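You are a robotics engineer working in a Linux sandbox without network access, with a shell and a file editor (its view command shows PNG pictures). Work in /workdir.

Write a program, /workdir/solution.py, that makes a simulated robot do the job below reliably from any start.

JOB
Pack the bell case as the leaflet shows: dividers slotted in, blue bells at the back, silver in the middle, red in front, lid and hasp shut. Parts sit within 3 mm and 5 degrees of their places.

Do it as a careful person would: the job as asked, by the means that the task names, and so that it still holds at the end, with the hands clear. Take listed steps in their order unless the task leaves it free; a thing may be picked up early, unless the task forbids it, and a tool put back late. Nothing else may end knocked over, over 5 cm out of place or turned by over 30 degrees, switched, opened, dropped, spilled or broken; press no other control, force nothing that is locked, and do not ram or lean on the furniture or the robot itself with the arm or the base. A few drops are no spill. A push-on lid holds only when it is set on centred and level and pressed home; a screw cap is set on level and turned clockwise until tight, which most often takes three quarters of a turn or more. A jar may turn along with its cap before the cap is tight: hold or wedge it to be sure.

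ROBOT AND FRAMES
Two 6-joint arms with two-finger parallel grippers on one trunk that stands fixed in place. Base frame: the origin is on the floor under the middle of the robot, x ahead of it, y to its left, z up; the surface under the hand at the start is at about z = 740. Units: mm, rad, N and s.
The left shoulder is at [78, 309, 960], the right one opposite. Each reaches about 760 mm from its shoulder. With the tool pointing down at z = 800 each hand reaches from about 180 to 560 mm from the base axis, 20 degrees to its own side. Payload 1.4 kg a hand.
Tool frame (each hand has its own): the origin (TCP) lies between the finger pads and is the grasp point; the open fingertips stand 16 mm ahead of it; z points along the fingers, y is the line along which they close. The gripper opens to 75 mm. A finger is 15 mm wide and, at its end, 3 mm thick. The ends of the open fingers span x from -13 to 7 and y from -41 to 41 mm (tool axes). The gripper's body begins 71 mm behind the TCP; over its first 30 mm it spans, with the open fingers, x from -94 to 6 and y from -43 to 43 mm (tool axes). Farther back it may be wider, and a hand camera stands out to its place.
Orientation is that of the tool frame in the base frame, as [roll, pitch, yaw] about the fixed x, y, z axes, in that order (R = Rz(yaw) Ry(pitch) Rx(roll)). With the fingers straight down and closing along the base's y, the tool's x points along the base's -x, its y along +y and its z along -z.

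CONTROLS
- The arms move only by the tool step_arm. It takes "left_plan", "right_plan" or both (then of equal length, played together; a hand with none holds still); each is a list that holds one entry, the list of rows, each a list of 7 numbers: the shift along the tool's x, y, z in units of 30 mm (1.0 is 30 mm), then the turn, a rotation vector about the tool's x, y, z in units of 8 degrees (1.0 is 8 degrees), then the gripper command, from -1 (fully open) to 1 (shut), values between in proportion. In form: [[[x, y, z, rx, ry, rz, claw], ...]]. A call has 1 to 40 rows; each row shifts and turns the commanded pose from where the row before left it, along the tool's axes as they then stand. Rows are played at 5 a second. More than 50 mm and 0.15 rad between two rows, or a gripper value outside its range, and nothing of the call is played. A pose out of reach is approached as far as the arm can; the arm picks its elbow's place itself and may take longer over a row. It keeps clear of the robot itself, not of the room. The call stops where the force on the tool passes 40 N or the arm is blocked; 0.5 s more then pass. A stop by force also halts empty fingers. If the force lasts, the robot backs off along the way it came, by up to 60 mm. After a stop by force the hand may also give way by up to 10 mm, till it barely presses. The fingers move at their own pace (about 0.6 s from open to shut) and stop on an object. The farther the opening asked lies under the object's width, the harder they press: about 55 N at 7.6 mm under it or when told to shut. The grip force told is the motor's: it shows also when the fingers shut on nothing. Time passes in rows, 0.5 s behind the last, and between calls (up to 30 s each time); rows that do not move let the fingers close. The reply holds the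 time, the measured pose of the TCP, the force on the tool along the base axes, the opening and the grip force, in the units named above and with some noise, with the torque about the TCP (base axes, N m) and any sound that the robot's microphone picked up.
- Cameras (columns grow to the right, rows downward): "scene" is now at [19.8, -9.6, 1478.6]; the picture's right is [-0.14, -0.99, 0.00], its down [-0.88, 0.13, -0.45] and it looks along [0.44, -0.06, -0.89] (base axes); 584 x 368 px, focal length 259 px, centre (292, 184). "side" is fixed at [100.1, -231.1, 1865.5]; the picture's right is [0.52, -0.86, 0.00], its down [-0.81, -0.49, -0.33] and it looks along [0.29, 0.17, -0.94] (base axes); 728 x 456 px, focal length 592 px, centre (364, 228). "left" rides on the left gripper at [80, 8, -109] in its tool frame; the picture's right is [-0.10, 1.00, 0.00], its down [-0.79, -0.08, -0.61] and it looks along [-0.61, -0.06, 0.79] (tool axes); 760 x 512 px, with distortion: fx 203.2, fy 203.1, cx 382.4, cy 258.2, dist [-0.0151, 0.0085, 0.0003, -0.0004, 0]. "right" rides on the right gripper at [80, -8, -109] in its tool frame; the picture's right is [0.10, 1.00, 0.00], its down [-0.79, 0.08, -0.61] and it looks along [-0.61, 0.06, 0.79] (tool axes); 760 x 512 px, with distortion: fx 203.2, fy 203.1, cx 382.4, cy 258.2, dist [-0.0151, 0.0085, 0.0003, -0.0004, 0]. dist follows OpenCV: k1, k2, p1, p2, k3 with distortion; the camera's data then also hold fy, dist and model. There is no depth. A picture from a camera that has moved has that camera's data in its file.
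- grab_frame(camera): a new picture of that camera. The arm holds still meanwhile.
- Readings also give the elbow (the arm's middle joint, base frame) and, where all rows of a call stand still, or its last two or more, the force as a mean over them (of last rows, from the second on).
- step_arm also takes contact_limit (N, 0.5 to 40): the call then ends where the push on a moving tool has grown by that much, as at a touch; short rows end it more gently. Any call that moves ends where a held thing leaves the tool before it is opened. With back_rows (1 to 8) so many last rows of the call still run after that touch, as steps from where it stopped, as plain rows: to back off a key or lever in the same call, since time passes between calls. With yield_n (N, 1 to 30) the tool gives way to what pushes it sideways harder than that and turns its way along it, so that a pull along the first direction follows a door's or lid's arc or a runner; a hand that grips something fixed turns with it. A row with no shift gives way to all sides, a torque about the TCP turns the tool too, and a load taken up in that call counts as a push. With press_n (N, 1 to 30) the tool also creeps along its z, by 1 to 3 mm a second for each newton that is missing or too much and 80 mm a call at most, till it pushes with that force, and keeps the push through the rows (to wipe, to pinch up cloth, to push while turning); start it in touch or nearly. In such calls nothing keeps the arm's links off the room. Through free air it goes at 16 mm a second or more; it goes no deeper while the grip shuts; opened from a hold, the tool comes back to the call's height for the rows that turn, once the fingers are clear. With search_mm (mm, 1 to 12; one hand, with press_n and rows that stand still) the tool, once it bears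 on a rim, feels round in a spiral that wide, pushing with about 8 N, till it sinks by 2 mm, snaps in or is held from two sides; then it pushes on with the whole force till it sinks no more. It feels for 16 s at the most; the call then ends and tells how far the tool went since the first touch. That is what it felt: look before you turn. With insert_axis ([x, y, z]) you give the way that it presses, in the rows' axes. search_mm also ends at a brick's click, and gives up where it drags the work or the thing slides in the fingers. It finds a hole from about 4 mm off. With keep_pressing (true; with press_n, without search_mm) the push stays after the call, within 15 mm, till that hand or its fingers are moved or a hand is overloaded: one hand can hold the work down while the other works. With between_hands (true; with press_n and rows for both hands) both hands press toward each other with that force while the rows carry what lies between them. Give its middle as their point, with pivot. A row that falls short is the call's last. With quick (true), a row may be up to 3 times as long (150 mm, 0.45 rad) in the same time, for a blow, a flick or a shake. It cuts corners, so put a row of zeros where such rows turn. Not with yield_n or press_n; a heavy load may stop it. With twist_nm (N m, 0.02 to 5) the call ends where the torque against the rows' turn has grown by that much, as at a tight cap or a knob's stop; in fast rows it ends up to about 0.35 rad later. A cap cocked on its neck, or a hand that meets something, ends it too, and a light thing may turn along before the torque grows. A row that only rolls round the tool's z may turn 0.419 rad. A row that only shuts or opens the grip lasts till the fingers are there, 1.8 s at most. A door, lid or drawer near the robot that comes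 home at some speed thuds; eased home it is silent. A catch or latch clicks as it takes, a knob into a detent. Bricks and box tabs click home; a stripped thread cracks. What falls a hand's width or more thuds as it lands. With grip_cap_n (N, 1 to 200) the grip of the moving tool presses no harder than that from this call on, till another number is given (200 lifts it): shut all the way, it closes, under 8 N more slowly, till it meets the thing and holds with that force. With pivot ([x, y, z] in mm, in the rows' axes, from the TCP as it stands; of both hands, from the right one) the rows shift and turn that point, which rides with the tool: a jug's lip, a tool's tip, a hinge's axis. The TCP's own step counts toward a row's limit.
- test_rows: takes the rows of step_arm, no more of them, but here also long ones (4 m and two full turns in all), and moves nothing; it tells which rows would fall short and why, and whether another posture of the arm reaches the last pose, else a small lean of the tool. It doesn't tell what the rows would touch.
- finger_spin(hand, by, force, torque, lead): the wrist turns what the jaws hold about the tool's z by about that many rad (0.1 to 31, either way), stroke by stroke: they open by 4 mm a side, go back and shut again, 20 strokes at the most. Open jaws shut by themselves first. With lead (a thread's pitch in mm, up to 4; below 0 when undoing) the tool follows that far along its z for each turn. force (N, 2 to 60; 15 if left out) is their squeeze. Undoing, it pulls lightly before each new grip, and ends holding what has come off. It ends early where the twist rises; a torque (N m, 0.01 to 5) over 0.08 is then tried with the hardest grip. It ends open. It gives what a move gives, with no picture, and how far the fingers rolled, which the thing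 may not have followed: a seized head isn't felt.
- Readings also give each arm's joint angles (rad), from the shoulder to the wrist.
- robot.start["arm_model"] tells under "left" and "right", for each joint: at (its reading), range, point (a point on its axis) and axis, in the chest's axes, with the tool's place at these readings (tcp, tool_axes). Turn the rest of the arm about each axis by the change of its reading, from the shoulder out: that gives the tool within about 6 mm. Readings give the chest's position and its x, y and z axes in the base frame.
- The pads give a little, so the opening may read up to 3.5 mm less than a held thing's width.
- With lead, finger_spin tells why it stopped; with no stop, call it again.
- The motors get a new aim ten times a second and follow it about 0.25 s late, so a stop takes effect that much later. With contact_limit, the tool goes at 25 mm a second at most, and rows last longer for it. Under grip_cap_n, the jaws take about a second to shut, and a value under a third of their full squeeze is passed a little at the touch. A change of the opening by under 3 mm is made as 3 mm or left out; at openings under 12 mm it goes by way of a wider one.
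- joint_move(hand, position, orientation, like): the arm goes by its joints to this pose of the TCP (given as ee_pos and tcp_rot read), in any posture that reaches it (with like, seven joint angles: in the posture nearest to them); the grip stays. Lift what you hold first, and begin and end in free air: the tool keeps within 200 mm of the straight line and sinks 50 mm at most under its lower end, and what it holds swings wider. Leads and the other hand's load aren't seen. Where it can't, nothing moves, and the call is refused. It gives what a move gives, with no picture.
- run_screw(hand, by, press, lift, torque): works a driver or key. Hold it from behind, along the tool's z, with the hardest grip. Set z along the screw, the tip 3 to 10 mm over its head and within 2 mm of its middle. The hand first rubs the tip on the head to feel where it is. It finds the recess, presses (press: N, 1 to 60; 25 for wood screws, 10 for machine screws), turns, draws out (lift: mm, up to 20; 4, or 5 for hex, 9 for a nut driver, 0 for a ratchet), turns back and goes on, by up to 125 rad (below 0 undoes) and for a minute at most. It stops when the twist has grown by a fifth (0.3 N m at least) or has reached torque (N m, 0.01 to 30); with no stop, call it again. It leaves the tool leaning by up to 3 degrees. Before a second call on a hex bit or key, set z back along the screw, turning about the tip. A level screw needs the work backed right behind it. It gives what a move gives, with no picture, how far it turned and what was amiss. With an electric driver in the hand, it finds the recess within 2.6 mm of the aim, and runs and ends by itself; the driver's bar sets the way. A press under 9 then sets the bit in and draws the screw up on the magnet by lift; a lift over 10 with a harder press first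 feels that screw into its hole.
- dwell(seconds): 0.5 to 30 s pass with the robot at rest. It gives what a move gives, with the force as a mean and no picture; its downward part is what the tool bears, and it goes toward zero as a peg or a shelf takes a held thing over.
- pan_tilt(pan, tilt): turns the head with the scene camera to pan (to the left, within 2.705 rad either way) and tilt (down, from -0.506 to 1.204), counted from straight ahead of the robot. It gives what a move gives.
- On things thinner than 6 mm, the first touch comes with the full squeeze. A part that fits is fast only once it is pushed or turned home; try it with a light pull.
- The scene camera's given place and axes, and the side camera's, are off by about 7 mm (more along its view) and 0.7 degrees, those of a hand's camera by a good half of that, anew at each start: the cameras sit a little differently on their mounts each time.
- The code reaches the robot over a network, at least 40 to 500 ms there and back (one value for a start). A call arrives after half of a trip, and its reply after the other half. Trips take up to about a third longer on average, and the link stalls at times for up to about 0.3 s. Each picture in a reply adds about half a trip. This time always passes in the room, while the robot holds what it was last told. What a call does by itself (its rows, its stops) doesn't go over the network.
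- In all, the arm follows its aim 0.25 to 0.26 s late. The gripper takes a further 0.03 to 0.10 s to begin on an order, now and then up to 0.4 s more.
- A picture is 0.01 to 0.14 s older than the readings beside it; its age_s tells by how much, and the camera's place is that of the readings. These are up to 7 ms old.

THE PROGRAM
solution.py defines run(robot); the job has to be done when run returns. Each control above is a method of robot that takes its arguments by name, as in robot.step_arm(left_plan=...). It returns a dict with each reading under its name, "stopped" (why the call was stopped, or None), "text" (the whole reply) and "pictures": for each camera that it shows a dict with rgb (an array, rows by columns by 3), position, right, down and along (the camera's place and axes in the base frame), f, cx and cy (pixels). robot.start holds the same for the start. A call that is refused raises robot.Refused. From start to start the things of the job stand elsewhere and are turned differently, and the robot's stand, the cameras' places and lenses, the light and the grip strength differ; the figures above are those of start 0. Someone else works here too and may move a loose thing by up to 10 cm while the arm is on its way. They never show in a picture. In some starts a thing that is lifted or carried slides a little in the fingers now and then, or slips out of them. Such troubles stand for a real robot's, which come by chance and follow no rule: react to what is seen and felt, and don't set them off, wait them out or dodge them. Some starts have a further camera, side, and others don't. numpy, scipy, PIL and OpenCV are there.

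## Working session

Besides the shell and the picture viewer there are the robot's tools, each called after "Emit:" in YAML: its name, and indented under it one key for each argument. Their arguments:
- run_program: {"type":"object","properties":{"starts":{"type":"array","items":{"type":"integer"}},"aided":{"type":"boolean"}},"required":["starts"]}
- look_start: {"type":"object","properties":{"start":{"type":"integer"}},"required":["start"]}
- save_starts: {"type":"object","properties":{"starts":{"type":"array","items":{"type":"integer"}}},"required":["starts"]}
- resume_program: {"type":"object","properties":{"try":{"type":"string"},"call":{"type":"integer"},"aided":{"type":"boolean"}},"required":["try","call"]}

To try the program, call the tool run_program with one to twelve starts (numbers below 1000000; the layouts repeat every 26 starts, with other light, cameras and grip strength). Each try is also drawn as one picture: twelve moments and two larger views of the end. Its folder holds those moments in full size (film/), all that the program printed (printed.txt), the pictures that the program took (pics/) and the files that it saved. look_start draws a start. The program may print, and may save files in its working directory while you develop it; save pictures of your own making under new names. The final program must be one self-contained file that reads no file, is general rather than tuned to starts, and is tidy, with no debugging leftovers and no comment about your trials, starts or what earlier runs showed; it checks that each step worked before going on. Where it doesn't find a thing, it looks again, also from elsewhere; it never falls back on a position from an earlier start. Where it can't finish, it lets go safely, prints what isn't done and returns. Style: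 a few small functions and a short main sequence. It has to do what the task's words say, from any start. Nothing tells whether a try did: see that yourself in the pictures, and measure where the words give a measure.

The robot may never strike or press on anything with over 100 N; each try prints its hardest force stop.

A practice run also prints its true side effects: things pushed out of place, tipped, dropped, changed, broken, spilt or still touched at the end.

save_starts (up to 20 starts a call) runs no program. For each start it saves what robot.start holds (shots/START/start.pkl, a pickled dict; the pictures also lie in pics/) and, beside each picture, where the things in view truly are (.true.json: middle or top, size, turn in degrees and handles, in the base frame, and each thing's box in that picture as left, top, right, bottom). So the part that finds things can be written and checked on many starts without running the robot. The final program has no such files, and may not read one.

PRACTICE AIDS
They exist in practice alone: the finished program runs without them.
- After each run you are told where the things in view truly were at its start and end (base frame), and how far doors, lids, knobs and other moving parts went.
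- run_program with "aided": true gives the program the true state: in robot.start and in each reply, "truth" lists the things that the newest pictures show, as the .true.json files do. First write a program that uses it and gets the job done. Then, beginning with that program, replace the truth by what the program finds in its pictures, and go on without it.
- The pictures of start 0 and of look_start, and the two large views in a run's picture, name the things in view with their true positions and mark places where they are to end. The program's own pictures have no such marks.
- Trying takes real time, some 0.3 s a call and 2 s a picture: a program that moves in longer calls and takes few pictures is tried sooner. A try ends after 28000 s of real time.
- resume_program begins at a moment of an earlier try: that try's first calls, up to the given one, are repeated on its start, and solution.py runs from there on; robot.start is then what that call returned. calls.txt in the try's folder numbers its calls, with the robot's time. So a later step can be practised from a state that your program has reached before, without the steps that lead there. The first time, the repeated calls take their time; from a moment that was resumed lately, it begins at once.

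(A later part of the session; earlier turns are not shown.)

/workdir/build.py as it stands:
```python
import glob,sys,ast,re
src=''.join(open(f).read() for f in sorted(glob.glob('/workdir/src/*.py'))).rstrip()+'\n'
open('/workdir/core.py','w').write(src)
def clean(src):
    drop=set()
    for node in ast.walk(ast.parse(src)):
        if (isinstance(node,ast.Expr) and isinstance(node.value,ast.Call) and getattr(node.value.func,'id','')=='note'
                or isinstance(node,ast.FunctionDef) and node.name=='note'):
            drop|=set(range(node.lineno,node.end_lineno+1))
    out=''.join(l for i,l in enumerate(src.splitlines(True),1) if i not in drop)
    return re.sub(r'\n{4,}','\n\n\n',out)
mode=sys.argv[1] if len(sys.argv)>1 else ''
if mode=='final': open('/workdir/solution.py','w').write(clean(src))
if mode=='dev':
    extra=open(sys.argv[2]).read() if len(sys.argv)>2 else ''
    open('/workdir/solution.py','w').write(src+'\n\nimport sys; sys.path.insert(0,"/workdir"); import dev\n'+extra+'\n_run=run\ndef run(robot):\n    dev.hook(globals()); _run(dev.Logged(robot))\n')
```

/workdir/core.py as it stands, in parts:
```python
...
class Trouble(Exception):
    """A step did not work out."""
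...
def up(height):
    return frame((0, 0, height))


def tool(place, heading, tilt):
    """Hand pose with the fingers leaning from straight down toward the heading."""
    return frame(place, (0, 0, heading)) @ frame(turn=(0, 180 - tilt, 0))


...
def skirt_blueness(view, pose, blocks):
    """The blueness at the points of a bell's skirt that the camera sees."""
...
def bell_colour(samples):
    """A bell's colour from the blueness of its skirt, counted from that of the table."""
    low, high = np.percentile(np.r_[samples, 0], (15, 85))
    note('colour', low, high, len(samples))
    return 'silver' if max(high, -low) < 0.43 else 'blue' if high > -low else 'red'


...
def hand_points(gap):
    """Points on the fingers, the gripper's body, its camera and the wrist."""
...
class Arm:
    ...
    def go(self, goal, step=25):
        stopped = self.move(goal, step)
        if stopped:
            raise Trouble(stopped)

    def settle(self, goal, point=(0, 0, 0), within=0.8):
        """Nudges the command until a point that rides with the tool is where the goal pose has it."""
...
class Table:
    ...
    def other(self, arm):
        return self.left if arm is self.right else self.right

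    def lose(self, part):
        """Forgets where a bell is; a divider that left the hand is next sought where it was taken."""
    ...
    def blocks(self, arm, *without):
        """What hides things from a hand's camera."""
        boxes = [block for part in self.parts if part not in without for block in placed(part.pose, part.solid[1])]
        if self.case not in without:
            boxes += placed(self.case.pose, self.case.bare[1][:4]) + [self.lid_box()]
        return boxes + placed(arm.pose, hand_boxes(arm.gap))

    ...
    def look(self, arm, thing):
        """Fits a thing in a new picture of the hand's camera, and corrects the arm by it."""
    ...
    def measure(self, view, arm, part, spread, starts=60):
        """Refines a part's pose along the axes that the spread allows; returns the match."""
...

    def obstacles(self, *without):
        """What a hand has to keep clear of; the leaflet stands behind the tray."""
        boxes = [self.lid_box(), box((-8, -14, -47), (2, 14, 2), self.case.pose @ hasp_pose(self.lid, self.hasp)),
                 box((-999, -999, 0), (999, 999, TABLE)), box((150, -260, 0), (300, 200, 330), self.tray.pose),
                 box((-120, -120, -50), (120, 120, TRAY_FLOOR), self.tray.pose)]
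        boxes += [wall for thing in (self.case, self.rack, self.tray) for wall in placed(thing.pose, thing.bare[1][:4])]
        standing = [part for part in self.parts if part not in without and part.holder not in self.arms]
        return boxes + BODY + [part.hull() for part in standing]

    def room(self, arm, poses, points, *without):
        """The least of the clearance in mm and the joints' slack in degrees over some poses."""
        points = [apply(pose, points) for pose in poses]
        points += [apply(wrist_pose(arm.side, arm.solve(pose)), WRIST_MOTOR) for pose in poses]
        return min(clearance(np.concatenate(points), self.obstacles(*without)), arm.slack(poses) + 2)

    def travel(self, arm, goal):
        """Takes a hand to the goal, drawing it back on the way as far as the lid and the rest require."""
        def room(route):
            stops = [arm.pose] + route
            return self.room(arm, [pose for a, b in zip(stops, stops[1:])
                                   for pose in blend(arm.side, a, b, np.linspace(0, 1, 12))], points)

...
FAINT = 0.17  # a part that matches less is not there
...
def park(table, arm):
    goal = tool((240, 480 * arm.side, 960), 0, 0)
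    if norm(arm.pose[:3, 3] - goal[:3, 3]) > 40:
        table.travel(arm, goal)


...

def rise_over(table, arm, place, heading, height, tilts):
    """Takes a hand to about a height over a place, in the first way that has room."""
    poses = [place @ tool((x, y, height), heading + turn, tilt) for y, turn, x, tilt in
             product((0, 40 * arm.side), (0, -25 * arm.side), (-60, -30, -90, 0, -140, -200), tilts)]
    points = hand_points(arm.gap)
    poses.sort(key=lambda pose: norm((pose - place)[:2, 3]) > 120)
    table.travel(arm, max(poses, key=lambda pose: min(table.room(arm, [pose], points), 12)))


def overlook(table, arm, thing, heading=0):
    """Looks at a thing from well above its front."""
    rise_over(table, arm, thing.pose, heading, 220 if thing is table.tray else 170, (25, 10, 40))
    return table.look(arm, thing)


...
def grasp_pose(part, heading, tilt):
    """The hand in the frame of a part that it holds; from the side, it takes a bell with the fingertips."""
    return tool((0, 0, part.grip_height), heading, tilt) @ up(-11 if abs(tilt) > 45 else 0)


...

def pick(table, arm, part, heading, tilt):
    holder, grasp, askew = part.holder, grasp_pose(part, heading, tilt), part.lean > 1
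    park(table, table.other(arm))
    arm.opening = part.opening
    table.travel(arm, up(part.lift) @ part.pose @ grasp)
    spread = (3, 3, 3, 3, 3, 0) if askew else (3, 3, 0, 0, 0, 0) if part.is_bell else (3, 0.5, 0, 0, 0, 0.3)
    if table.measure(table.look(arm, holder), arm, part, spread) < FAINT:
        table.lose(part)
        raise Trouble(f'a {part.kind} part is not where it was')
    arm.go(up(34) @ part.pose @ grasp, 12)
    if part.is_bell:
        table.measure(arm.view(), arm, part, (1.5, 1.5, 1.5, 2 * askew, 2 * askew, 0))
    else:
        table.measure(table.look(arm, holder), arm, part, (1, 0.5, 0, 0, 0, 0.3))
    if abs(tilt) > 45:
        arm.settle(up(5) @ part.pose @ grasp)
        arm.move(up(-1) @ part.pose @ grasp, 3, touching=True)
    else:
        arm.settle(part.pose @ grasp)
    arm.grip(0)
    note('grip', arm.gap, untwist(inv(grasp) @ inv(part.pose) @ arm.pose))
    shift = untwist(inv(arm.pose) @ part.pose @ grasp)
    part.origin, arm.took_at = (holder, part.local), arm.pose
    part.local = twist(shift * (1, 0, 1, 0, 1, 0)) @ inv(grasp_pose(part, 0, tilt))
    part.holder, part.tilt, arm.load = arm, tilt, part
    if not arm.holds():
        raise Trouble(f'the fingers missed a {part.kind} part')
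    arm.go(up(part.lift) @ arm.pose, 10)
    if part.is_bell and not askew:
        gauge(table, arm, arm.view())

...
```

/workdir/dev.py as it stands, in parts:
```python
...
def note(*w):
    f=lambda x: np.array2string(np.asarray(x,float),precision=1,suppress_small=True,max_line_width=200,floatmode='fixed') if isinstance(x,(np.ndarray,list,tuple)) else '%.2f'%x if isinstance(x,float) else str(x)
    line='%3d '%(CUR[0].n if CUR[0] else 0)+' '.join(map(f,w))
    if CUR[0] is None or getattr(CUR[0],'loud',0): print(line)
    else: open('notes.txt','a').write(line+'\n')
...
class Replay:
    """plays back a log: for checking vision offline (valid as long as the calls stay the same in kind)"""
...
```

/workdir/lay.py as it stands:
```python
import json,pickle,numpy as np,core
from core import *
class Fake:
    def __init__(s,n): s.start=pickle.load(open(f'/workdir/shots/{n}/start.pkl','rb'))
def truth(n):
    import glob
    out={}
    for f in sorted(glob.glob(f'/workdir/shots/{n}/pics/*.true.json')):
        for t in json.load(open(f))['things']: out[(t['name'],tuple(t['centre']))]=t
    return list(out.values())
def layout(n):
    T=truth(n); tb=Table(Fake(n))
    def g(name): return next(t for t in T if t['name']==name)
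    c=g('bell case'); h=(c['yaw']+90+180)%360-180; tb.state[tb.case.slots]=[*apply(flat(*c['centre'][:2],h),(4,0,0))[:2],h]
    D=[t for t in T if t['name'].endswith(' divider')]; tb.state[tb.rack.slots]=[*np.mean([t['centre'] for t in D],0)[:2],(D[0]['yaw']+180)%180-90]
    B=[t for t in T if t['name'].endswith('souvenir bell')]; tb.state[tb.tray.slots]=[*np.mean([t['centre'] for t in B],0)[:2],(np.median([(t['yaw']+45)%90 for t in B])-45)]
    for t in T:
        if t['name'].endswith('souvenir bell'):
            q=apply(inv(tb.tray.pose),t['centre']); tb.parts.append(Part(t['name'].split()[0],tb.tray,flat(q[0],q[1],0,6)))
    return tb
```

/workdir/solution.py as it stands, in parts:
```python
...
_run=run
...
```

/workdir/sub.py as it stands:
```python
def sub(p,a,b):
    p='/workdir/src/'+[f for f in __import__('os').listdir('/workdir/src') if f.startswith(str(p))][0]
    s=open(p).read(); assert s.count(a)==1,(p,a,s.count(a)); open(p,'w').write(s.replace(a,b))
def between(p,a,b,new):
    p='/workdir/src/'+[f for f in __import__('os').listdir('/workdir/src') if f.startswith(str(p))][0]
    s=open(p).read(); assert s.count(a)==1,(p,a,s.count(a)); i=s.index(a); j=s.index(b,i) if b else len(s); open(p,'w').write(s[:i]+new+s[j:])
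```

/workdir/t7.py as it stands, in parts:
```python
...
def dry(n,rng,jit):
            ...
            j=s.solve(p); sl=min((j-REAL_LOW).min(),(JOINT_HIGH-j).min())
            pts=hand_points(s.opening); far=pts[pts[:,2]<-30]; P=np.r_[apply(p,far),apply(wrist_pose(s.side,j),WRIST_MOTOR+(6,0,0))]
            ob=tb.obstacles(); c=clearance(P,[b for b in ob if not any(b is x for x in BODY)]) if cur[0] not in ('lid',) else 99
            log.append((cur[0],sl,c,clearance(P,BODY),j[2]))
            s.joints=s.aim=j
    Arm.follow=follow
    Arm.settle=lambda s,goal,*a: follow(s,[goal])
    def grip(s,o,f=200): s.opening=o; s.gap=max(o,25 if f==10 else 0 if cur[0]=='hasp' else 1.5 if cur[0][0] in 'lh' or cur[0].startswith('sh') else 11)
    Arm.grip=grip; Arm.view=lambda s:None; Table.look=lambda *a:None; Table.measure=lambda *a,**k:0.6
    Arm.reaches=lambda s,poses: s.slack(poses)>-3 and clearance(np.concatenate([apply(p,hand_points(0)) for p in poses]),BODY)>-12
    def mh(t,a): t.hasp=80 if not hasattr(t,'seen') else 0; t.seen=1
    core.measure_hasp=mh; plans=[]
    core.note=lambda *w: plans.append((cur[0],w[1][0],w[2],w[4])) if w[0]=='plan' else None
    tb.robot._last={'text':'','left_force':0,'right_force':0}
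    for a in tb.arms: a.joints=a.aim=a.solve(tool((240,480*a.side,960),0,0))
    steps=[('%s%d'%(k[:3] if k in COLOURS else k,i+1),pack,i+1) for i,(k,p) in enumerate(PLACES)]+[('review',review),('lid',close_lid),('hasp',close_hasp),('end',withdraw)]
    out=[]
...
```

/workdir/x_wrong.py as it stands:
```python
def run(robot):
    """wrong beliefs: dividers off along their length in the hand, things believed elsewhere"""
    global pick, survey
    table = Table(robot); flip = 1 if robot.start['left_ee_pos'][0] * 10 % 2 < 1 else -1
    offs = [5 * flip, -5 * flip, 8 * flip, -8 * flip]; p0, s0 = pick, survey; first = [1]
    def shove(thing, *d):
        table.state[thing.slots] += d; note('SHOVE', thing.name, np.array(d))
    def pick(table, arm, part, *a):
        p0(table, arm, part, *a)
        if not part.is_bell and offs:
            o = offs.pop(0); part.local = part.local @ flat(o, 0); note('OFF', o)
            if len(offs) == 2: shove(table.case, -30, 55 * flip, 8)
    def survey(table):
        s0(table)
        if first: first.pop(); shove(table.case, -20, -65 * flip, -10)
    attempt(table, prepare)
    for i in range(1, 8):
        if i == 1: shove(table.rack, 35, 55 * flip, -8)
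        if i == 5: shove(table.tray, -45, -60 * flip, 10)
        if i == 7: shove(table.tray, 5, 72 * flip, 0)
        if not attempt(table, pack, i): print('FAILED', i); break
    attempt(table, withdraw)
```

Emit:
run_program:
  starts: [64,71,29,2]

```text
start 64: the program ran to its end; ended at 1948 s after 853 calls; force stops 0; side effects: none; picture: runs/048_start64/film.png
truly, at the start (base frame, mm): bell case middle [506.0, 139.0, 768.0], turned -76.0 degrees; long divider middle [497.0, 394.0, 767.0], turned -86.0 degrees; short divider middle [417.0, 389.0, 767.0], turned -86.0 degrees; long divider middle [457.0, 391.0, 767.0], turned -86.0 degrees; short divider middle [377.0, 386.0, 767.0], turned -86.0 degrees; blue souvenir bell middle [510.0, -140.0, 788.0], turned 90.0 degrees; blue souvenir bell middle [360.0, -215.0, 788.0], turned 90.0 degrees; blue souvenir bell middle [435.0, -65.0, 788.0], turned 90.0 degrees; silver souvenir bell middle [360.0, -65.0, 788.0], turned 90.0 degrees; silver souvenir bell middle [510.0, -215.0, 788.0], turned 90.0 degrees; silver souvenir bell middle [435.0, -140.0, 788.0], turned 90.0 degrees; red souvenir bell middle [435.0, -215.0, 788.0], turned 90.0 degrees; red souvenir bell middle [510.0, -65.0, 788.0], turned 90.0 degrees; red souvenir bell middle [360.0, -140.0, 788.0], turned 90.0 degrees; brass hasp middle [636.0, 173.0, 991.0], turned to 80.0 degrees (shut 0.0, open 100.0); bell case lid middle [639.0, 174.0, 877.0], turned to 100.0 degrees (shut 0.0, open 100.0)
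truly, at the end (base frame, mm): bell case middle [511.0, 139.0, 768.0], turned -75.0 degrees; long divider middle [540.0, 147.0, 769.0], turned 105.0 degrees; short divider middle [522.0, 112.0, 769.0], turned -166.0 degrees; long divider middle [489.0, 133.0, 769.0], turned 105.0 degrees; short divider middle [508.0, 168.0, 769.0], turned -165.0 degrees; blue souvenir bell middle [510.0, -140.0, 788.0], turned 90.0 degrees; blue souvenir bell middle [360.0, -215.0, 788.0], turned 90.0 degrees; blue souvenir bell middle [435.0, -65.0, 788.0], turned 90.0 degrees; silver souvenir bell middle [360.0, -65.0, 788.0], turned 90.0 degrees; silver souvenir bell middle [510.0, -215.0, 788.0], turned 90.0 degrees; silver souvenir bell middle [435.0, -140.0, 788.0], turned 90.0 degrees; red souvenir bell middle [435.0, -215.0, 788.0], turned 90.0 degrees; red souvenir bell middle [510.0, -65.0, 788.0], turned 90.0 degrees; red souvenir bell middle [550.0, 211.0, 790.0], turned 157.0 degrees; divider tray middle [440.0, 390.0, 753.0], turned -87.0 degrees; souvenir bell tray middle [435.0, -140.0, 747.0], turned -90.0 degrees
truly, parts that move: brass hasp turns from 0 (shut) to 100 (open) degrees: 80 at the start, 80 to 80 on the way, 80 at the end; bell case lid turns from 0 (shut) to 100 (open) degrees: 100 at the start, 100 to 100 on the way, 100 at the end
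Trouble: the case is not where it was
Trouble: the rack is not where it was
Trouble: the case is not where it was
Trouble: a divider does not go into its slots
Trouble: a divider does not go into its slots
Trouble: a blue part is not where it was
Trouble: the fingers missed a red part
Trouble: out of reach for the right arm
Trouble: out of reach for the right arm
Trouble: out of reach for the right arm
Trouble: out of reach for the right arm
FAILED 6

start 71: the program ran to its end; ended at 1173 s after 603 calls; force stops 0; side effects: none; picture: runs/048_start71/film.png
truly, at the start (base frame, mm): bell case middle [458.0, 163.0, 768.0], turned -94.0 degrees; long divider middle [521.0, 392.0, 767.0], turned -85.0 degrees; short divider middle [441.0, 385.0, 767.0], turned -85.0 degrees; long divider middle [481.0, 388.0, 767.0], turned -85.0 degrees; short divider middle [402.0, 382.0, 767.0], turned -85.0 degrees; blue souvenir bell middle [521.0, -124.0, 788.0], turned 173.0 degrees; blue souvenir bell middle [360.0, -215.0, 788.0], turned 90.0 degrees; blue souvenir bell middle [435.0, -65.0, 788.0], turned 90.0 degrees; silver souvenir bell middle [360.0, -65.0, 788.0], turned 90.0 degrees; silver souvenir bell middle [510.0, -215.0, 788.0], turned 90.0 degrees; silver souvenir bell middle [435.0, -140.0, 788.0], turned 90.0 degrees; red souvenir bell middle [448.0, -223.0, 788.0], turned -28.0 degrees; red souvenir bell middle [510.0, -65.0, 788.0], turned 90.0 degrees; red souvenir bell middle [360.0, -140.0, 788.0], turned 90.0 degrees; brass hasp middle [592.0, 154.0, 991.0], turned to 80.0 degrees (shut 0.0, open 100.0); bell case lid middle [596.0, 154.0, 877.0], turned to 100.0 degrees (shut 0.0, open 100.0)
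truly, at the end (base frame, mm): bell case middle [460.0, 163.0, 768.0], turned -94.0 degrees; long divider middle [489.0, 161.0, 769.0], turned 86.0 degrees; short divider middle [462.0, 134.0, 769.0], turned 176.0 degrees; long divider middle [437.0, 165.0, 769.0], turned 86.0 degrees; short divider middle [465.0, 193.0, 769.0], turned 176.0 degrees; blue souvenir bell middle [511.0, 101.0, 790.0], turned -134.0 degrees; blue souvenir bell middle [520.0, 218.0, 790.0], turned 134.0 degrees; blue souvenir bell middle [516.0, 160.0, 790.0], turned 121.0 degrees; silver souvenir bell middle [360.0, -65.0, 788.0], turned 90.0 degrees; silver souvenir bell middle [510.0, -215.0, 788.0], turned 90.0 degrees; silver souvenir bell middle [435.0, -140.0, 788.0], turned 90.0 degrees; red souvenir bell middle [448.0, -223.0, 788.0], turned -28.0 degrees; red souvenir bell middle [510.0, -65.0, 788.0], turned 90.0 degrees; red souvenir bell middle [360.0, -140.0, 788.0], turned 90.0 degrees; divider tray middle [459.0, 387.0, 753.0], turned -85.0 degrees; souvenir bell tray middle [435.0, -140.0, 747.0], turned -90.0 degrees
truly, parts that move: brass hasp turns from 0 (shut) to 100 (open) degrees: 80 at the start, 80 to 80 on the way, 80 at the end; bell case lid turns from 0 (shut) to 100 (open) degrees: 100 at the start, 99.9 to 100 on the way, 100 at the end
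Trouble: the case is not where it was
Trouble: the rack is not where it was
Trouble: the case is not where it was
Trouble: a divider does not go into its slots
Trouble: the tray is not where it was
Trouble: the tray is not where it was

start 29: the program ran to its end; ended at 887 s after 463 calls; force stops 0; side effects: none; picture: runs/048_start29/film.png
truly, at the start (base frame, mm): bell case middle [430.0, 127.0, 768.0], turned -111.0 degrees; long divider middle [465.0, 477.0, 767.0], turned -55.0 degrees; short divider middle [399.0, 432.0, 767.0], turned -55.0 degrees; long divider middle [432.0, 455.0, 767.0], turned -55.0 degrees; short divider middle [366.0, 409.0, 767.0], turned -55.0 degrees; blue souvenir bell middle [460.0, -140.0, 788.0], turned 90.0 degrees; blue souvenir bell middle [310.0, -215.0, 788.0], turned 90.0 degrees; blue souvenir bell middle [385.0, -65.0, 788.0], turned 90.0 degrees; silver souvenir bell middle [310.0, -65.0, 788.0], turned 90.0 degrees; silver souvenir bell middle [460.0, -215.0, 788.0], turned 90.0 degrees; silver souvenir bell middle [385.0, -140.0, 788.0], turned 90.0 degrees; red souvenir bell middle [385.0, -215.0, 788.0], turned 90.0 degrees; red souvenir bell middle [460.0, -65.0, 788.0], turned 90.0 degrees; red souvenir bell middle [306.0, -150.0, 788.0], turned -149.0 degrees; brass hasp middle [554.0, 78.0, 991.0], turned to 80.0 degrees (shut 0.0, open 100.0); bell case lid middle [558.0, 77.0, 877.0], turned to 100.0 degrees (shut 0.0, open 100.0)
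truly, at the end (base frame, mm): bell case middle [431.0, 126.0, 768.0], turned -111.0 degrees; long divider middle [459.0, 115.0, 769.0], turned -111.0 degrees; short divider middle [423.0, 98.0, 769.0], turned -21.0 degrees; long divider middle [410.0, 135.0, 769.0], turned -111.0 degrees; short divider middle [445.0, 152.0, 769.0], turned -22.0 degrees; blue souvenir bell middle [462.0, 51.0, 790.0], turned 9.0 degrees; blue souvenir bell middle [482.0, 107.0, 790.0], turned 128.0 degrees; blue souvenir bell middle [504.0, 161.0, 790.0], turned 118.0 degrees; silver souvenir bell middle [310.0, -65.0, 788.0], turned 90.0 degrees; silver souvenir bell middle [460.0, -215.0, 788.0], turned 90.0 degrees; silver souvenir bell middle [385.0, -140.0, 788.0], turned 90.0 degrees; red souvenir bell middle [385.0, -215.0, 788.0], turned 90.0 degrees; red souvenir bell middle [460.0, -65.0, 788.0], turned 90.0 degrees; red souvenir bell middle [306.0, -150.0, 788.0], turned -149.0 degrees; divider tray middle [415.0, 443.0, 753.0], turned -56.0 degrees; souvenir bell tray middle [385.0, -140.0, 747.0], turned -90.0 degrees
truly, parts that move: brass hasp turns from 0 (shut) to 100 (open) degrees: 80 at the start, 80 to 80 on the way, 80 at the end; bell case lid turns from 0 (shut) to 100 (open) degrees: 100 at the start, 100 to 100 on the way, 100 at the end
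Trouble: the case is not where it was
Trouble: the rack is not where it was
Trouble: the case is not where it was
Trouble: a divider does not go into its slots
Trouble: no hand can take a blue part to its place
Trouble: the tray is not where it was

start 2: the program ran to its end; ended at 1063 s after 569 calls; force stops 0; side effects: none; picture: runs/048_start2/film.png
truly, at the start (base frame, mm): bell case middle [430.0, -28.0, 768.0], turned -83.0 degrees; long divider middle [462.0, 274.0, 767.0], turned -80.0 degrees; short divider middle [384.0, 261.0, 767.0], turned -80.0 degrees; long divider middle [423.0, 267.0, 767.0], turned -80.0 degrees; short divider middle [344.0, 254.0, 767.0], turned -80.0 degrees; blue souvenir bell middle [459.0, -286.0, 788.0], turned 92.0 degrees; blue souvenir bell middle [312.0, -366.0, 788.0], turned 92.0 degrees; blue souvenir bell middle [381.0, -214.0, 788.0], turned 92.0 degrees; silver souvenir bell middle [307.0, -217.0, 788.0], turned 92.0 degrees; silver souvenir bell middle [462.0, -361.0, 788.0], turned 92.0 degrees; silver souvenir bell middle [384.0, -289.0, 788.0], turned 92.0 degrees; red souvenir bell middle [387.0, -364.0, 788.0], turned 92.0 degrees; red souvenir bell middle [456.0, -211.0, 788.0], turned 92.0 degrees; red souvenir bell middle [309.0, -291.0, 788.0], turned 92.0 degrees; souvenir bell tray middle [384.0, -289.0, 747.0], turned -88.0 degrees; brass hasp middle [563.0, -11.0, 991.0], turned to 80.0 degrees (shut 0.0, open 100.0)
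truly, at the end (base frame, mm): bell case middle [432.0, -29.0, 768.0], turned -83.0 degrees; long divider middle [409.0, -32.0, 769.0], turned -83.0 degrees; short divider middle [439.0, -57.0, 769.0], turned 7.0 degrees; long divider middle [461.0, -25.0, 769.0], turned -83.0 degrees; short divider middle [432.0, 1.0, 769.0], turned 7.0 degrees; blue souvenir bell middle [496.0, -79.0, 790.0], turned 127.0 degrees; blue souvenir bell middle [480.0, 36.0, 790.0], turned 52.0 degrees; blue souvenir bell middle [487.0, -22.0, 790.0], turned 94.0 degrees; silver souvenir bell middle [307.0, -217.0, 788.0], turned 92.0 degrees; silver souvenir bell middle [462.0, -361.0, 788.0], turned 92.0 degrees; silver souvenir bell middle [384.0, -289.0, 788.0], turned 92.0 degrees; red souvenir bell middle [387.0, -364.0, 788.0], turned 92.0 degrees; red souvenir bell middle [456.0, -211.0, 788.0], turned 92.0 degrees; red souvenir bell middle [309.0, -291.0, 788.0], turned 92.0 degrees; souvenir bell tray middle [384.0, -289.0, 747.0], turned -88.0 degrees; divider tray middle [403.0, 264.0, 753.0], turned -81.0 degrees
truly, parts that move: brass hasp turns from 0 (shut) to 100 (open) degrees: 80 at the start, 80 to 80 on the way, 80 at the end; bell case lid turns from 0 (shut) to 100 (open) degrees: 100 at the start, 100 to 100 on the way, 100 at the end
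Trouble: the case is not where it was
Trouble: the rack is not where it was
Trouble: the case is not where it was
Trouble: a divider does not go into its slots
Trouble: no hand can take a blue part to its place
Trouble: stopped in row 6 (right hand): the held thing left the tool; the commanded pose is now the measured one
Trouble: the tray is not where it was
```

```bash
cd /workdir && ls runs/048_start64 && n=$(grep -n "SHOVE tray" runs/048_start64/notes.txt | head -1 | cut -d: -f1) && tail -n +$n runs/048_start64/notes.txt | grep -v -E "spot (case|rack)|colour" | cut -c1-150 | head -n 75
```

```text
calls.txt
film
film.png
log.pkl
notes.txt
pics
printed.txt
solution.py
625 SHOVE tray [-45.0  60.0  10.0]
625 plan right -22.62 12 24
625 plan left 8.67 -60 40
625 travel left 3 34.07 15
629 look left tray 0.31 [ 9.7 35.6 -8.8  6.4 -1.3  8.8] 51.49
629 measure blue 0.59 [4.1 0.5 0.0 0.0 0.0 0.0]
631 measure blue 0.56 [-1.6 -0.3  0.7  0.0  0.0  0.0]
637 grip 11.10 [ 0.8 -0.0  0.4  0.1  0.6  0.3]
639 measure blue 0.60 [-0.4 -0.1  2.7 -0.2  0.4  0.0]
639 measure blue 0.59 [ 0.3 -0.2  9.1 -0.2  0.2  0.0]
639 measure blue 0.20 [ 1.0  0.2 -1.9  0.1 -1.8  0.0]
639 measure blue 0.22 [ 3.1  0.0  3.1  0.0 -2.0  0.0]
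639 gauge blue 0.60 [-0.4 -0.1  2.7 -0.2  0.4  0.0]
639 travel left 3 14.50 15
643 look left case 0.77 [-0.8  1.1  0.3 -0.2 -0.0  0.0] 3.25
643 measure blue 0.69 [-0.8  0.3  0.5  0.1 -0.7  0.0]
643 measure blue 0.67 [-0.2  0.3  7.0  0.1 -0.7  0.0]
643 measure blue 0.24 [-0.9 -0.2 -2.4 -0.1 -2.2  0.0]
643 measure blue 0.25 [ 1.6 -0.3  2.5 -0.2 -2.0  0.0]
643 gauge blue 0.69 [-0.8  0.3  0.5  0.1 -0.7  0.0]
645 look left case 0.77 [-0.3  0.6 -0.0 -0.3 -0.2  0.0] 2.01
645 measure blue 0.60 [ 0.1  0.0 -0.4 -0.1 -1.1  0.0]
645 measure blue 0.60 [ 1.1  0.0  5.8  0.0 -1.3  0.0]
645 measure blue 0.26 [-0.8 -0.2 -2.6 -0.0 -1.6  0.0]
645 measure blue 0.24 [ 2.1 -0.1  2.0 -0.0 -1.0  0.0]
645 gauge blue 0.60 [ 0.1  0.0 -0.4 -0.1 -1.1  0.0]
658 look left case 0.78 [ 0.0  0.1 -0.6 -0.1 -0.2  0.0] 1.62
658 hover [ 1.7 -1.0  2.7]
661 look left case 0.78 [ 0.1 -0.6 -0.6 -0.0 -0.2  0.1] 2.00
661 hover [ 0.1 -0.7 -0.1]
664 look left case 0.78 [-0.7 -1.0  0.2 -0.0 -0.0  0.2] 2.68
664 measure blue 0.65 [-0.1  0.6  0.0  0.0  0.0  0.0]
664 put blue [-0.1  0.6  0.0  0.0  0.0  0.0] 1.89
664 plan right -22.39 36 24
664 plan left 1.51 -72 40
664 travel left 3 32.42 15
668 look left tray 0.38 [-0.9  1.6  1.2  0.0 -0.6  0.5] 9.20
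668 measure blue 0.12 [-8.0 -2.5  0.0  0.0  0.0  0.0]
668 TROUBLE a blue part is not where it was
669 travel left 1 21.46 15
673 spot tray [ 440.6 -139.7    0.1] 0.51
673 spot tray [ 440.8 -215.4    0.2] 0.31
673 spot tray [ 364.6 -140.4    0.4] 0.32
673 spot tray [ 515.2 -139.1    0.2] 0.31
673 travel right 1 19.62 15
675 look right tray 0.44 [ 3.5 -3.1 -1.4 -0.4 -0.1 -0.9] 0.59
675 bell blue 0.62 [ 1.7 75.6]
675 bell red 0.62 [77.1 75.7]
675 bell blue 0.60 [-75.1 -75.2]
675 bell blue 0.59 [78.7  0.2]
675 bell red 0.59 [  1.8 -76.7]
675 bell silver 0.57 [1.8 0.2]
675 bell silver 0.51 [ 77.2 -75.1]
675 bell silver 0.51 [-75.2  74.0]
675 bell red 0.44 [61.9 69.4]
675 bell blue 0.30 [-15.1  61.7]
675 bell blue 0.24 [24.8 77.1]
675 bell silver 0.24 [ 15.6 180.3]
675 bell blue 0.23 [-90.6 -64.5]
675 bell silver 0.23 [ 58.6 -69.0]
675 bell silver 0.22 [ 95.7 164.9]
675 bell silver 0.21 [ 23.4 147.9]
675 bell silver 0.21 [ 192.5 -145.8]
675 bell silver 0.20 [-90.4  67.8]
675 bell blue 0.20 [-12.1  95.5]
675 bell silver 0.19 [151.1  25.0]
675 bell silver 0.19 [ 58.6 114.1]
675 bell silver 0.19 [ -7.4 -98.1]
675 bell silver 0.19 [151.0 -22.7]
675 bell silver 0.18 [150.9  72.7]
675 bell silver 0.18 [111.1 169.6]
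675 bell red 0.17 [151.1 108.0]
675 bell silver 0.17 [ 41.9 147.9]
675 bell silver 0.17 [-33.7  -4.5]
675 bell silver 0.17 [ 78.7 123.3]
```

```bash
cd /workdir && for s in 71 29 2; do echo == $s; n=$(grep -n "SHOVE tray" runs/048_start$s/notes.txt | head -1 | cut -d: -f1) && tail -n +$n runs/048_start$s/notes.txt | grep -E "SHOVE|TROUBLE|look .* tray" | cut -c1-150 | head -n 14; done
```

```text
== 71
438 SHOVE tray [-45.0  60.0  10.0]
442 look left tray 0.22 [ 25.3  -4.2 -25.3   6.1  -1.1   7.5] 45.57
442 TROUBLE the tray is not where it was
449 look right tray 0.55 [ 0.5  7.7 -1.0 -0.0  0.0 -0.3] 1.14
452 look left tray 0.54 [-11.1  13.7   1.5   0.0  -0.7  -0.2] 69.81
482 look left tray 0.46 [-3.3  1.9 -1.4  0.3 -0.7 -0.1] 27.06
509 SHOVE tray [  5.0 -72.0   0.0]
512 look right tray 0.13 [-22.3   2.5  17.7   2.8  -0.2   5.4] 123.26
512 TROUBLE the tray is not where it was
519 look right tray 0.53 [ 0.4  5.4 -0.1  0.0 -0.2 -0.1] 0.87
522 look right tray 0.44 [-0.6 -4.0 -1.5  0.3 -0.4 -0.1] 5.79
540 look right tray 0.47 [-2.4 -1.0 -0.3 -0.1 -0.0  0.3] 7.65
542 look right tray 0.46 [-0.6 -0.6 -0.5 -0.1 -0.0  0.2] 1.79
547 look right tray 0.42 [-0.1  0.9  0.1 -0.2 -0.1  0.1] 1.59
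== 29
348 SHOVE tray [-45.0  60.0  10.0]
348 TROUBLE no hand can take a blue part to its place
356 look right tray 0.53 [ 6.6  1.1 -2.5  0.4  0.1  0.4] 1.23
359 look left tray 0.38 [ 0.8 -2.2 -1.6 -1.2 -1.0 -1.1] 20.32
390 look left tray 0.39 [-1.1  0.9 -1.6  0.1 -0.7  0.3] 14.52
427 SHOVE tray [  5.0 -72.0   0.0]
430 look right tray 0.20 [ -1.3 -13.4   2.2   0.0  -0.4   1.1] 17.65
430 TROUBLE the tray is not where it was
437 look right tray 0.52 [ 6.1  0.6 -2.2  0.2 -0.1  0.4] 1.08
440 look right tray 0.47 [ 1.7  3.6  1.0  0.6 -0.6  0.2] 23.66
== 2
414 SHOVE tray [-45.0  60.0  10.0]
414 TROUBLE no hand can take a blue part to its place
422 look right tray 0.55 [-6.0  0.6  3.4  0.0  0.0 -0.3] 1.01
425 look right tray 0.52 [-2.0  1.8 -0.4 -0.0 -0.5 -0.1] 4.80
456 look right tray 0.52 [ 0.8 -2.1 -0.3  0.2 -0.3 -0.2] 6.10
463 TROUBLE stopped in row 6 (right hand): the held thing left the tool; the commanded pose is now the measured one
471 look right tray 0.60 [-1.5  0.2  0.6  0.1  0.2 -0.2] 0.67
512 SHOVE tray [  5.0 -72.0   0.0]
516 look right tray 0.18 [-1.6 -8.6  0.5  0.1 -0.8 -0.4] 59.49
516 TROUBLE the tray is not where it was
523 look right tray 0.54 [-8.8 -2.9  5.1  0.1 -0.0 -0.2] 2.74
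526 look right tray 0.44 [-0.9 -3.1 -0.7  0.4  0.1  0.1] 9.86
```

```bash
cd /workdir && awk '$1>=676' runs/048_start64/notes.txt | grep -v -E "spot |colour|^[0-9]+ bell |measure" | cut -c1-150 | tail -n 60; tail -n 25 runs/048_start64/calls.txt | cut -c1-170; cat at.py
```

```text
850 stray 0.29 0.09 [525.8 108.8 789.4] 6.94
850 stray 0.27 0.19 [490.9 140.4 789.4] 5.00
850 stray 0.33 0.12 [487.7 142.0 789.9] 11.30
850 stray 0.28 0.13 [521.3 107.1 792.9] 10.85
850 stray 0.27 0.14 [499.6  94.7 787.0] 5.19
850 stray 0.47 0.21 [438.2 219.0 798.4] 45.71
850 stray 0.33 0.26 [446.7 123.7 797.2] 41.34
850 stray 0.31 0.23 [471.0 128.6 794.0] 41.01
850 stray 0.30 0.02 [491.5 190.0 796.4] 34.16
850 stray 0.30 0.09 [515.7 141.2 789.1] 37.28
850 stray 0.29 0.17 [543.8 171.8 793.4] 39.47
850 stray 0.29 0.18 [534.7 217.1 792.2] 37.45
850 stray 0.28 -0.05 [508.0 190.5 793.3] 29.54
850 stray 0.28 0.08 [512.3 103.9 795.3] 38.80
850 stray 0.28 0.14 [439.1 204.6 794.6] 43.74
850 stray 0.27 0.29 [467.5 175.4 787.6] 37.68
850 stray 0.27 0.15 [558.2 111.7 792.1] 33.94
850 stray 0.27 0.13 [535.8  91.0 797.4] 33.89
850 stray 0.26 0.15 [496.8 157.8 797.5] 41.49
850 stray 0.26 0.42 [458.5 185.1 794.4] 35.96
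850 stray 0.26 0.19 [457.1 206.5 794.4] 38.93
850 stray 0.41 0.11 [490.2 197.6 791.6] 57.98
850 stray 0.41 0.19 [523.6 143.8 789.9] 59.68
850 stray 0.39 0.15 [556.4 144.4 788.5] 56.59
850 stray 0.39 0.23 [506.0 136.5 791.5] 59.86
850 stray 0.38 0.13 [458.5 128.7 791.5] 56.16
850 stray 0.37 -0.07 [538.6  84.7 787.5] 44.65
850 stray 0.37 0.18 [519.4 204.1 788.3] 57.01
850 stray 0.36 0.13 [435.3 208.2 788.7] 50.35
850 stray 0.34 0.10 [559.0 117.7 787.1] 48.38
850 stray 0.33 0.30 [542.1 170.9 793.5] 43.62
850 stray 0.33 0.29 [536.9 209.8 786.5] 53.49
850 stray 0.32 0.23 [436.8 193.6 790.2] 51.48
850 stray 0.32 0.19 [514.2  78.9 787.8] 55.70
850 stray 0.31 0.10 [461.5  74.3 789.2] 52.36
850 stray 0.30 -0.06 [513.7 152.3 795.5] 50.21
850 stray 0.45 0.17 [523.1 121.3 797.6] 109.28
850 stray 0.40 0.23 [494.6  94.4 803.4] 99.16
850 stray 0.40 0.44 [537.2 166.6 802.8] 109.71
850 stray 0.37 0.25 [509.0 170.6 804.9] 103.65
850 stray 0.36 0.33 [475.8 169.8 803.8] 100.57
850 stray 0.35 0.15 [447.6 211.7 802.5] 104.41
850 stray 0.35 0.37 [504.3 221.7 802.8] 98.77
850 stray 0.34 0.31 [522.7 183.4 797.3] 99.73
850 stray 0.34 0.22 [516.2 193.2 803.2] 99.49
850 stray 0.34 0.26 [511.1 151.8 801.6] 104.50
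850 stray 0.33 0.38 [480.5 114.2 802.5] 108.67
850 stray 0.33 0.17 [498.5 185.0 803.8] 109.62
850 stray 0.33 0.23 [470.1 142.6 797.3] 110.13
850 stray 0.33 0.27 [552.7 112.4 803.7] 95.41
850 stray 0.31 0.30 [530.7 199.6 802.4] 98.95
850 stray 0.30 0.19 [473.1 210.7 804.1] 93.64
850 stray 0.30 0.16 [450.4 195.8 801.8] 107.78
850 stray 0.29 0.28 [548.0 132.3 802.1] 99.01
850 stray 0.28 0.23 [490.4  61.8 804.0] 105.21
850 stray 0.28 0.27 [451.2 148.0 805.1] 99.90
850 travel right 1 16.37 14.37
852 travel right 1 -21.86 -23.86
852 TROUBLE out of reach for the right arm
852 travel right 1 20.48 15
829 1844.8 s grab_frame
830 1846.6 s step_arm
831 1848.0 s step_arm
832 1849.3 s step_arm
833 1855.9 s step_arm
834 1857.2 s pan_tilt
835 1857.5 s grab_frame
836 1865.5 s step_arm
837 1865.8 s grab_frame
838 1870.9 s step_arm
839 1871.2 s grab_frame
840 1893.7 s step_arm
841 1894.0 s grab_frame
842 1896.0 s step_arm
843 1897.3 s step_arm
844 1903.9 s step_arm
845 1905.1 s pan_tilt
846 1905.4 s grab_frame
847 1912.8 s step_arm
848 1913.1 s grab_frame
849 1918.2 s step_arm
850 1918.5 s grab_frame
851 1940.6 s step_arm
852 1940.9 s grab_frame
853 1947.8 s step_arm
"""replays a run up to a call and returns (module, table)"""
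import sys,dev,numpy as np,importlib.util,io,contextlib
def at(d,n,src=None):
    sp=importlib.util.spec_from_file_location('sol',src or d+'/solution.py'); S=importlib.util.module_from_spec(sp); sp.loader.exec_module(S)
    R=dev.Replay(d); R._last={'text':'','left_force':0,'right_force':0}; T=[]
    oi=S.Table.__init__
    def ni(s,r): oi(s,r); T.append(s)
    S.Table.__init__=ni
    def note(*w):
        if R.n>=n and w[0]!='look': raise IndexError
    S.note=note
    try:
        with contextlib.redirect_stdout(io.StringIO()): (getattr(S,'_run',None) or S.run)(R)
    except IndexError: pass
    return S,T[0],R
```

```bash
cd /workdir && python3 - <<'E'
from sub import *
between(60,"def rise_over(table, arm, place, heading, height, tilts):","def overlook(",'''def rise_over(table, arm, place, heading, height, tilts):
    """Takes a hand to about a height over a place, in the first way that has room."""
    for headings in ((heading, heading - 25 * arm.side), (0, 40, -40)):
        poses = [place @ tool((x, y, height), turn, tilt) for y, turn, x, tilt in
                 product((0, 40 * arm.side), headings, (-60, -30, -90, 0, -140, -200), tilts)]
        poses.sort(key=lambda pose: norm((pose - place)[:2, 3]) > 120)
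        rooms = [min(table.room(arm, [pose], hand_points(arm.gap)), 12) for pose in poses]
        if max(rooms) > 0:
            break
    table.travel(arm, poses[np.argmax(rooms)])


''')
between(60,"def pick(table, arm, part, heading, tilt):","    if abs(tilt) > 45:\n        arm.settle(up(5)",'''def approach(table, arm, part, grasp):
    """Brings the open hand down over a part, and makes sure on the way that it is the one meant."""
    holder, askew = part.holder, part.lean > 1
    park(table, table.other(arm))
    arm.opening = part.opening
    table.travel(arm, up(part.lift) @ part.pose @ grasp)
    spread = (3, 3, 3, 3, 3, 0) if askew else (3, 3, 0, 0, 0, 0) if part.is_bell else (3, 0.5, 0, 0, 0, 0.3)
    view = table.look(arm, holder)
    if table.measure(view, arm, part, spread) < FAINT or table.miscolours(view, arm, part):
        table.lose(part)
        raise Trouble(f'a {part.kind} part is not where it was')
    arm.go(up(34) @ part.pose @ grasp, 12)
    if part.is_bell:
        table.measure(arm.view(), arm, part, (1.5, 1.5, 1.5, 2 * askew, 2 * askew, 0))
    else:
        table.measure(table.look(arm, holder), arm, part, (1, 0.5, 0, 0, 0, 0.3))


def pick(table, arm, part, heading, tilt):
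    grasp, askew = grasp_pose(part, heading, tilt), part.lean > 1
    approach(table, arm, part, grasp)
''')
sub(60,"part.origin, arm.took_at = (holder, part.local), arm.pose","part.origin, arm.took_at = (part.holder, part.local), arm.pose")
sub(50,'''    def obstacles(self, *without):''','''    def miscolours(self, view, arm, part):
        """Whether a bell on the tray shows another colour than it should."""
        if part.holder is not self.tray or part.lean > 25:
            return False
        samples = skirt_blueness(view, part.pose, self.blocks(arm, part)) - arm.tint
        note('check', arm.name, part.kind, len(samples))
        return len(samples) > 40 and bell_colour(samples) != part.kind

    def obstacles(self, *without):''')
E
python3 build.py dev && python3 t7.py 0 0 21 4 2>&1 | tail -5; cat dev.py | head -70
```

```text
              ~~~~~~~~~~~~~~^^^^^^^^^^^^^^^^^^^^^^^^^^^^^^^^^^^^^^^^^
  File "/workdir/core.py", line 405, in skirt_blueness
    eye = apply(inv(pose), view.pose[:3, 3])
                           ^^^^^^^^^
AttributeError: 'NoneType' object has no attribute 'pose'
"""Development only: logs every call of the robot with its reply into log.pkl."""
import pickle, numpy as np
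class Logged:
    def __init__(s, robot):
        s._r = robot; s.start = robot.start; s.Refused = robot.Refused; s._f = open('log.pkl', 'wb'); s.n = 0
        if not {'left', 'right'} <= set(robot.start.get('pictures', {})) or 'left_ee_pos' not in robot.start:
            s.start = dict(robot.dwell(seconds=1)); s.start['pictures'] = {c: robot.grab_frame(camera=c)['pictures'][c] for c in ('left', 'right')}
        s._put('start', {}, s.start)
    def _put(s, name, kw, r):
        pickle.dump((name, kw, r), s._f); s._f.flush()
    def __getattr__(s, name):
        fn = getattr(s._r, name)
        def call(**kw):
            r = fn(**kw); s._last = r; s.n += 1; s._put(name, kw, r); return r
        return call
def read(path):
    out = []
    with open(path + '/log.pkl', 'rb') as f:
        while True:
            try: out.append(pickle.load(f))
            except EOFError: return out
def shots(path):
    """[(call number, camera, picture, last readings)]"""
    out = []; last = None
    for i, (name, kw, r) in enumerate(read(path)):
        if 'left_ee_pos' in r: last = r
        if name == 'grab_frame':
            for c, p in r['pictures'].items(): out.append((i, c, p, last))
    return out

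CUR=[None]
_oi=Logged.__init__
def _ni(s,robot): _oi(s,robot); CUR[0]=s; s.loud=0
Logged.__init__=_ni
def note(*w):
    f=lambda x: np.array2string(np.asarray(x,float),precision=1,suppress_small=True,max_line_width=200,floatmode='fixed') if isinstance(x,(np.ndarray,list,tuple)) else '%.2f'%x if isinstance(x,float) else str(x)
    line='%3d '%(CUR[0].n if CUR[0] else 0)+' '.join(map(f,w))
    if CUR[0] is None or getattr(CUR[0],'loud',0): print(line)
    else: open('notes.txt','a').write(line+'\n')
def hook(g): g['note']=note
class Replay:
    """plays back a log: for checking vision offline (valid as long as the calls stay the same in kind)"""
    class Refused(Exception): pass
        s.L=read(path); s.start=s.L[0][2]; s.n=0; s.loud=1; CUR[0]=s
    def __getattr__(s,name):
        def call(**kw):
            if name=='grab_frame':
                while s.L[s.n+1][0]!='grab_frame': s.n+=1
            elif s.L[s.n+1][0]=='grab_frame': return next(r for n,k,r in s.L[s.n::-1] if 'left_ee_pos' in r)
            s.n+=1; return s.L[s.n][2]
        return call
```

```bash
cd /workdir && sed -i 's/Arm.grip=grip; /Arm.grip=grip; Table.miscolours=lambda *a:False; /' t7.py && python3 t7.py 0 0 21 4 2>&1 | tail -3
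cat > t24.py <<'E'
import sys,dev,io,contextlib,importlib.util,os
os.system('python3 build.py dev x_wrong.py; cp solution.py /tmp/sol_w.py; python3 build.py dev') if sys.argv[1]=='b' else 0
if sys.argv[1]=='b': sys.exit()
sp=importlib.util.spec_from_file_location('sol','/tmp/sol_w.py'); S=importlib.util.module_from_spec(sp); sp.loader.exec_module(S)
R=dev.Replay(sys.argv[1]); R._last={'text':'','left_force':0,'right_force':0}; last=['']
def note(*w):
    if w[0]=='check' or w[0]=='colour' and last[0]=='check' or w[0]=='TROUBLE': dev.note(*w)
    last[0]=w[0]
    if w[0]=='TROUBLE' and 'part is not' in str(w[1]): raise SystemExit
S.note=note
try: S._run(R)
except IndexError: pass
E
python3 t24.py b; (for s in 64 29; do timeout 280 python3 t24.py runs/048_start$s | grep -v ^Trouble; done > /tmp/a.txt & for s in 71 2; do timeout 280 python3 t24.py runs/048_start$s| grep -v ^Trouble; done > /tmp/b.txt; wait); cat /tmp/a.txt /tmp/b.txt
```

```text
21  | lid[j29 c99 b-4 e108] hasp[j17 c-2 b-13 e65]
4  | long1[j17 c2 b55 e50] l5:4 blu7[j17 c3 b22 e67] r24:-23 l40:-1 r24:-23 l40:8
 21 TROUBLE the case is not where it was
 49 TROUBLE the rack is not where it was
157 TROUBLE the case is not where it was
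368 TROUBLE a divider does not go into its slots
479 TROUBLE a divider does not go into its slots
629 check left blue 108
629 colour -0.93 -0.56 108
629 TROUBLE a blue part is not where it was
 23 TROUBLE the case is not where it was
 53 TROUBLE the rack is not where it was
112 TROUBLE the case is not where it was
236 TROUBLE a divider does not go into its slots
348 TROUBLE no hand can take a blue part to its place
359 check left blue 108
359 colour 0.56 1.20 108
390 check left blue 108
390 colour 0.64 1.19 108
430 TROUBLE the tray is not where it was
440 check right blue 108
440 colour 0.41 0.96 108
 21 TROUBLE the case is not where it was
 51 TROUBLE the rack is not where it was
119 TROUBLE the case is not where it was
336 TROUBLE a divider does not go into its slots
442 TROUBLE the tray is not where it was
452 check left blue 108
452 colour 0.56 1.18 108
482 check left blue 108
482 colour 0.59 1.14 108
512 TROUBLE the tray is not where it was
522 check right blue 108
522 colour 0.50 1.09 108
573 check left blue 108
573 colour 0.62 1.14 108
 19 TROUBLE the case is not where it was
 45 TROUBLE the rack is not where it was
134 TROUBLE the case is not where it was
274 TROUBLE a divider does not go into its slots
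414 TROUBLE no hand can take a blue part to its place
425 check right blue 108
425 colour 0.41 0.96 108
456 check right blue 108
456 colour 0.53 1.12 108
463 TROUBLE stopped in row 6 (right hand): the held thing left the tool; the commanded pose is now the measured one
516 TROUBLE the tray is not where it was
526 check right blue 108
526 colour 0.60 1.22 108
```

```bash
cd /workdir
python3 build.py dev; df -h . | tail -1
```

```text
/dev/vda        252G  3.4G   78G   5% /
```

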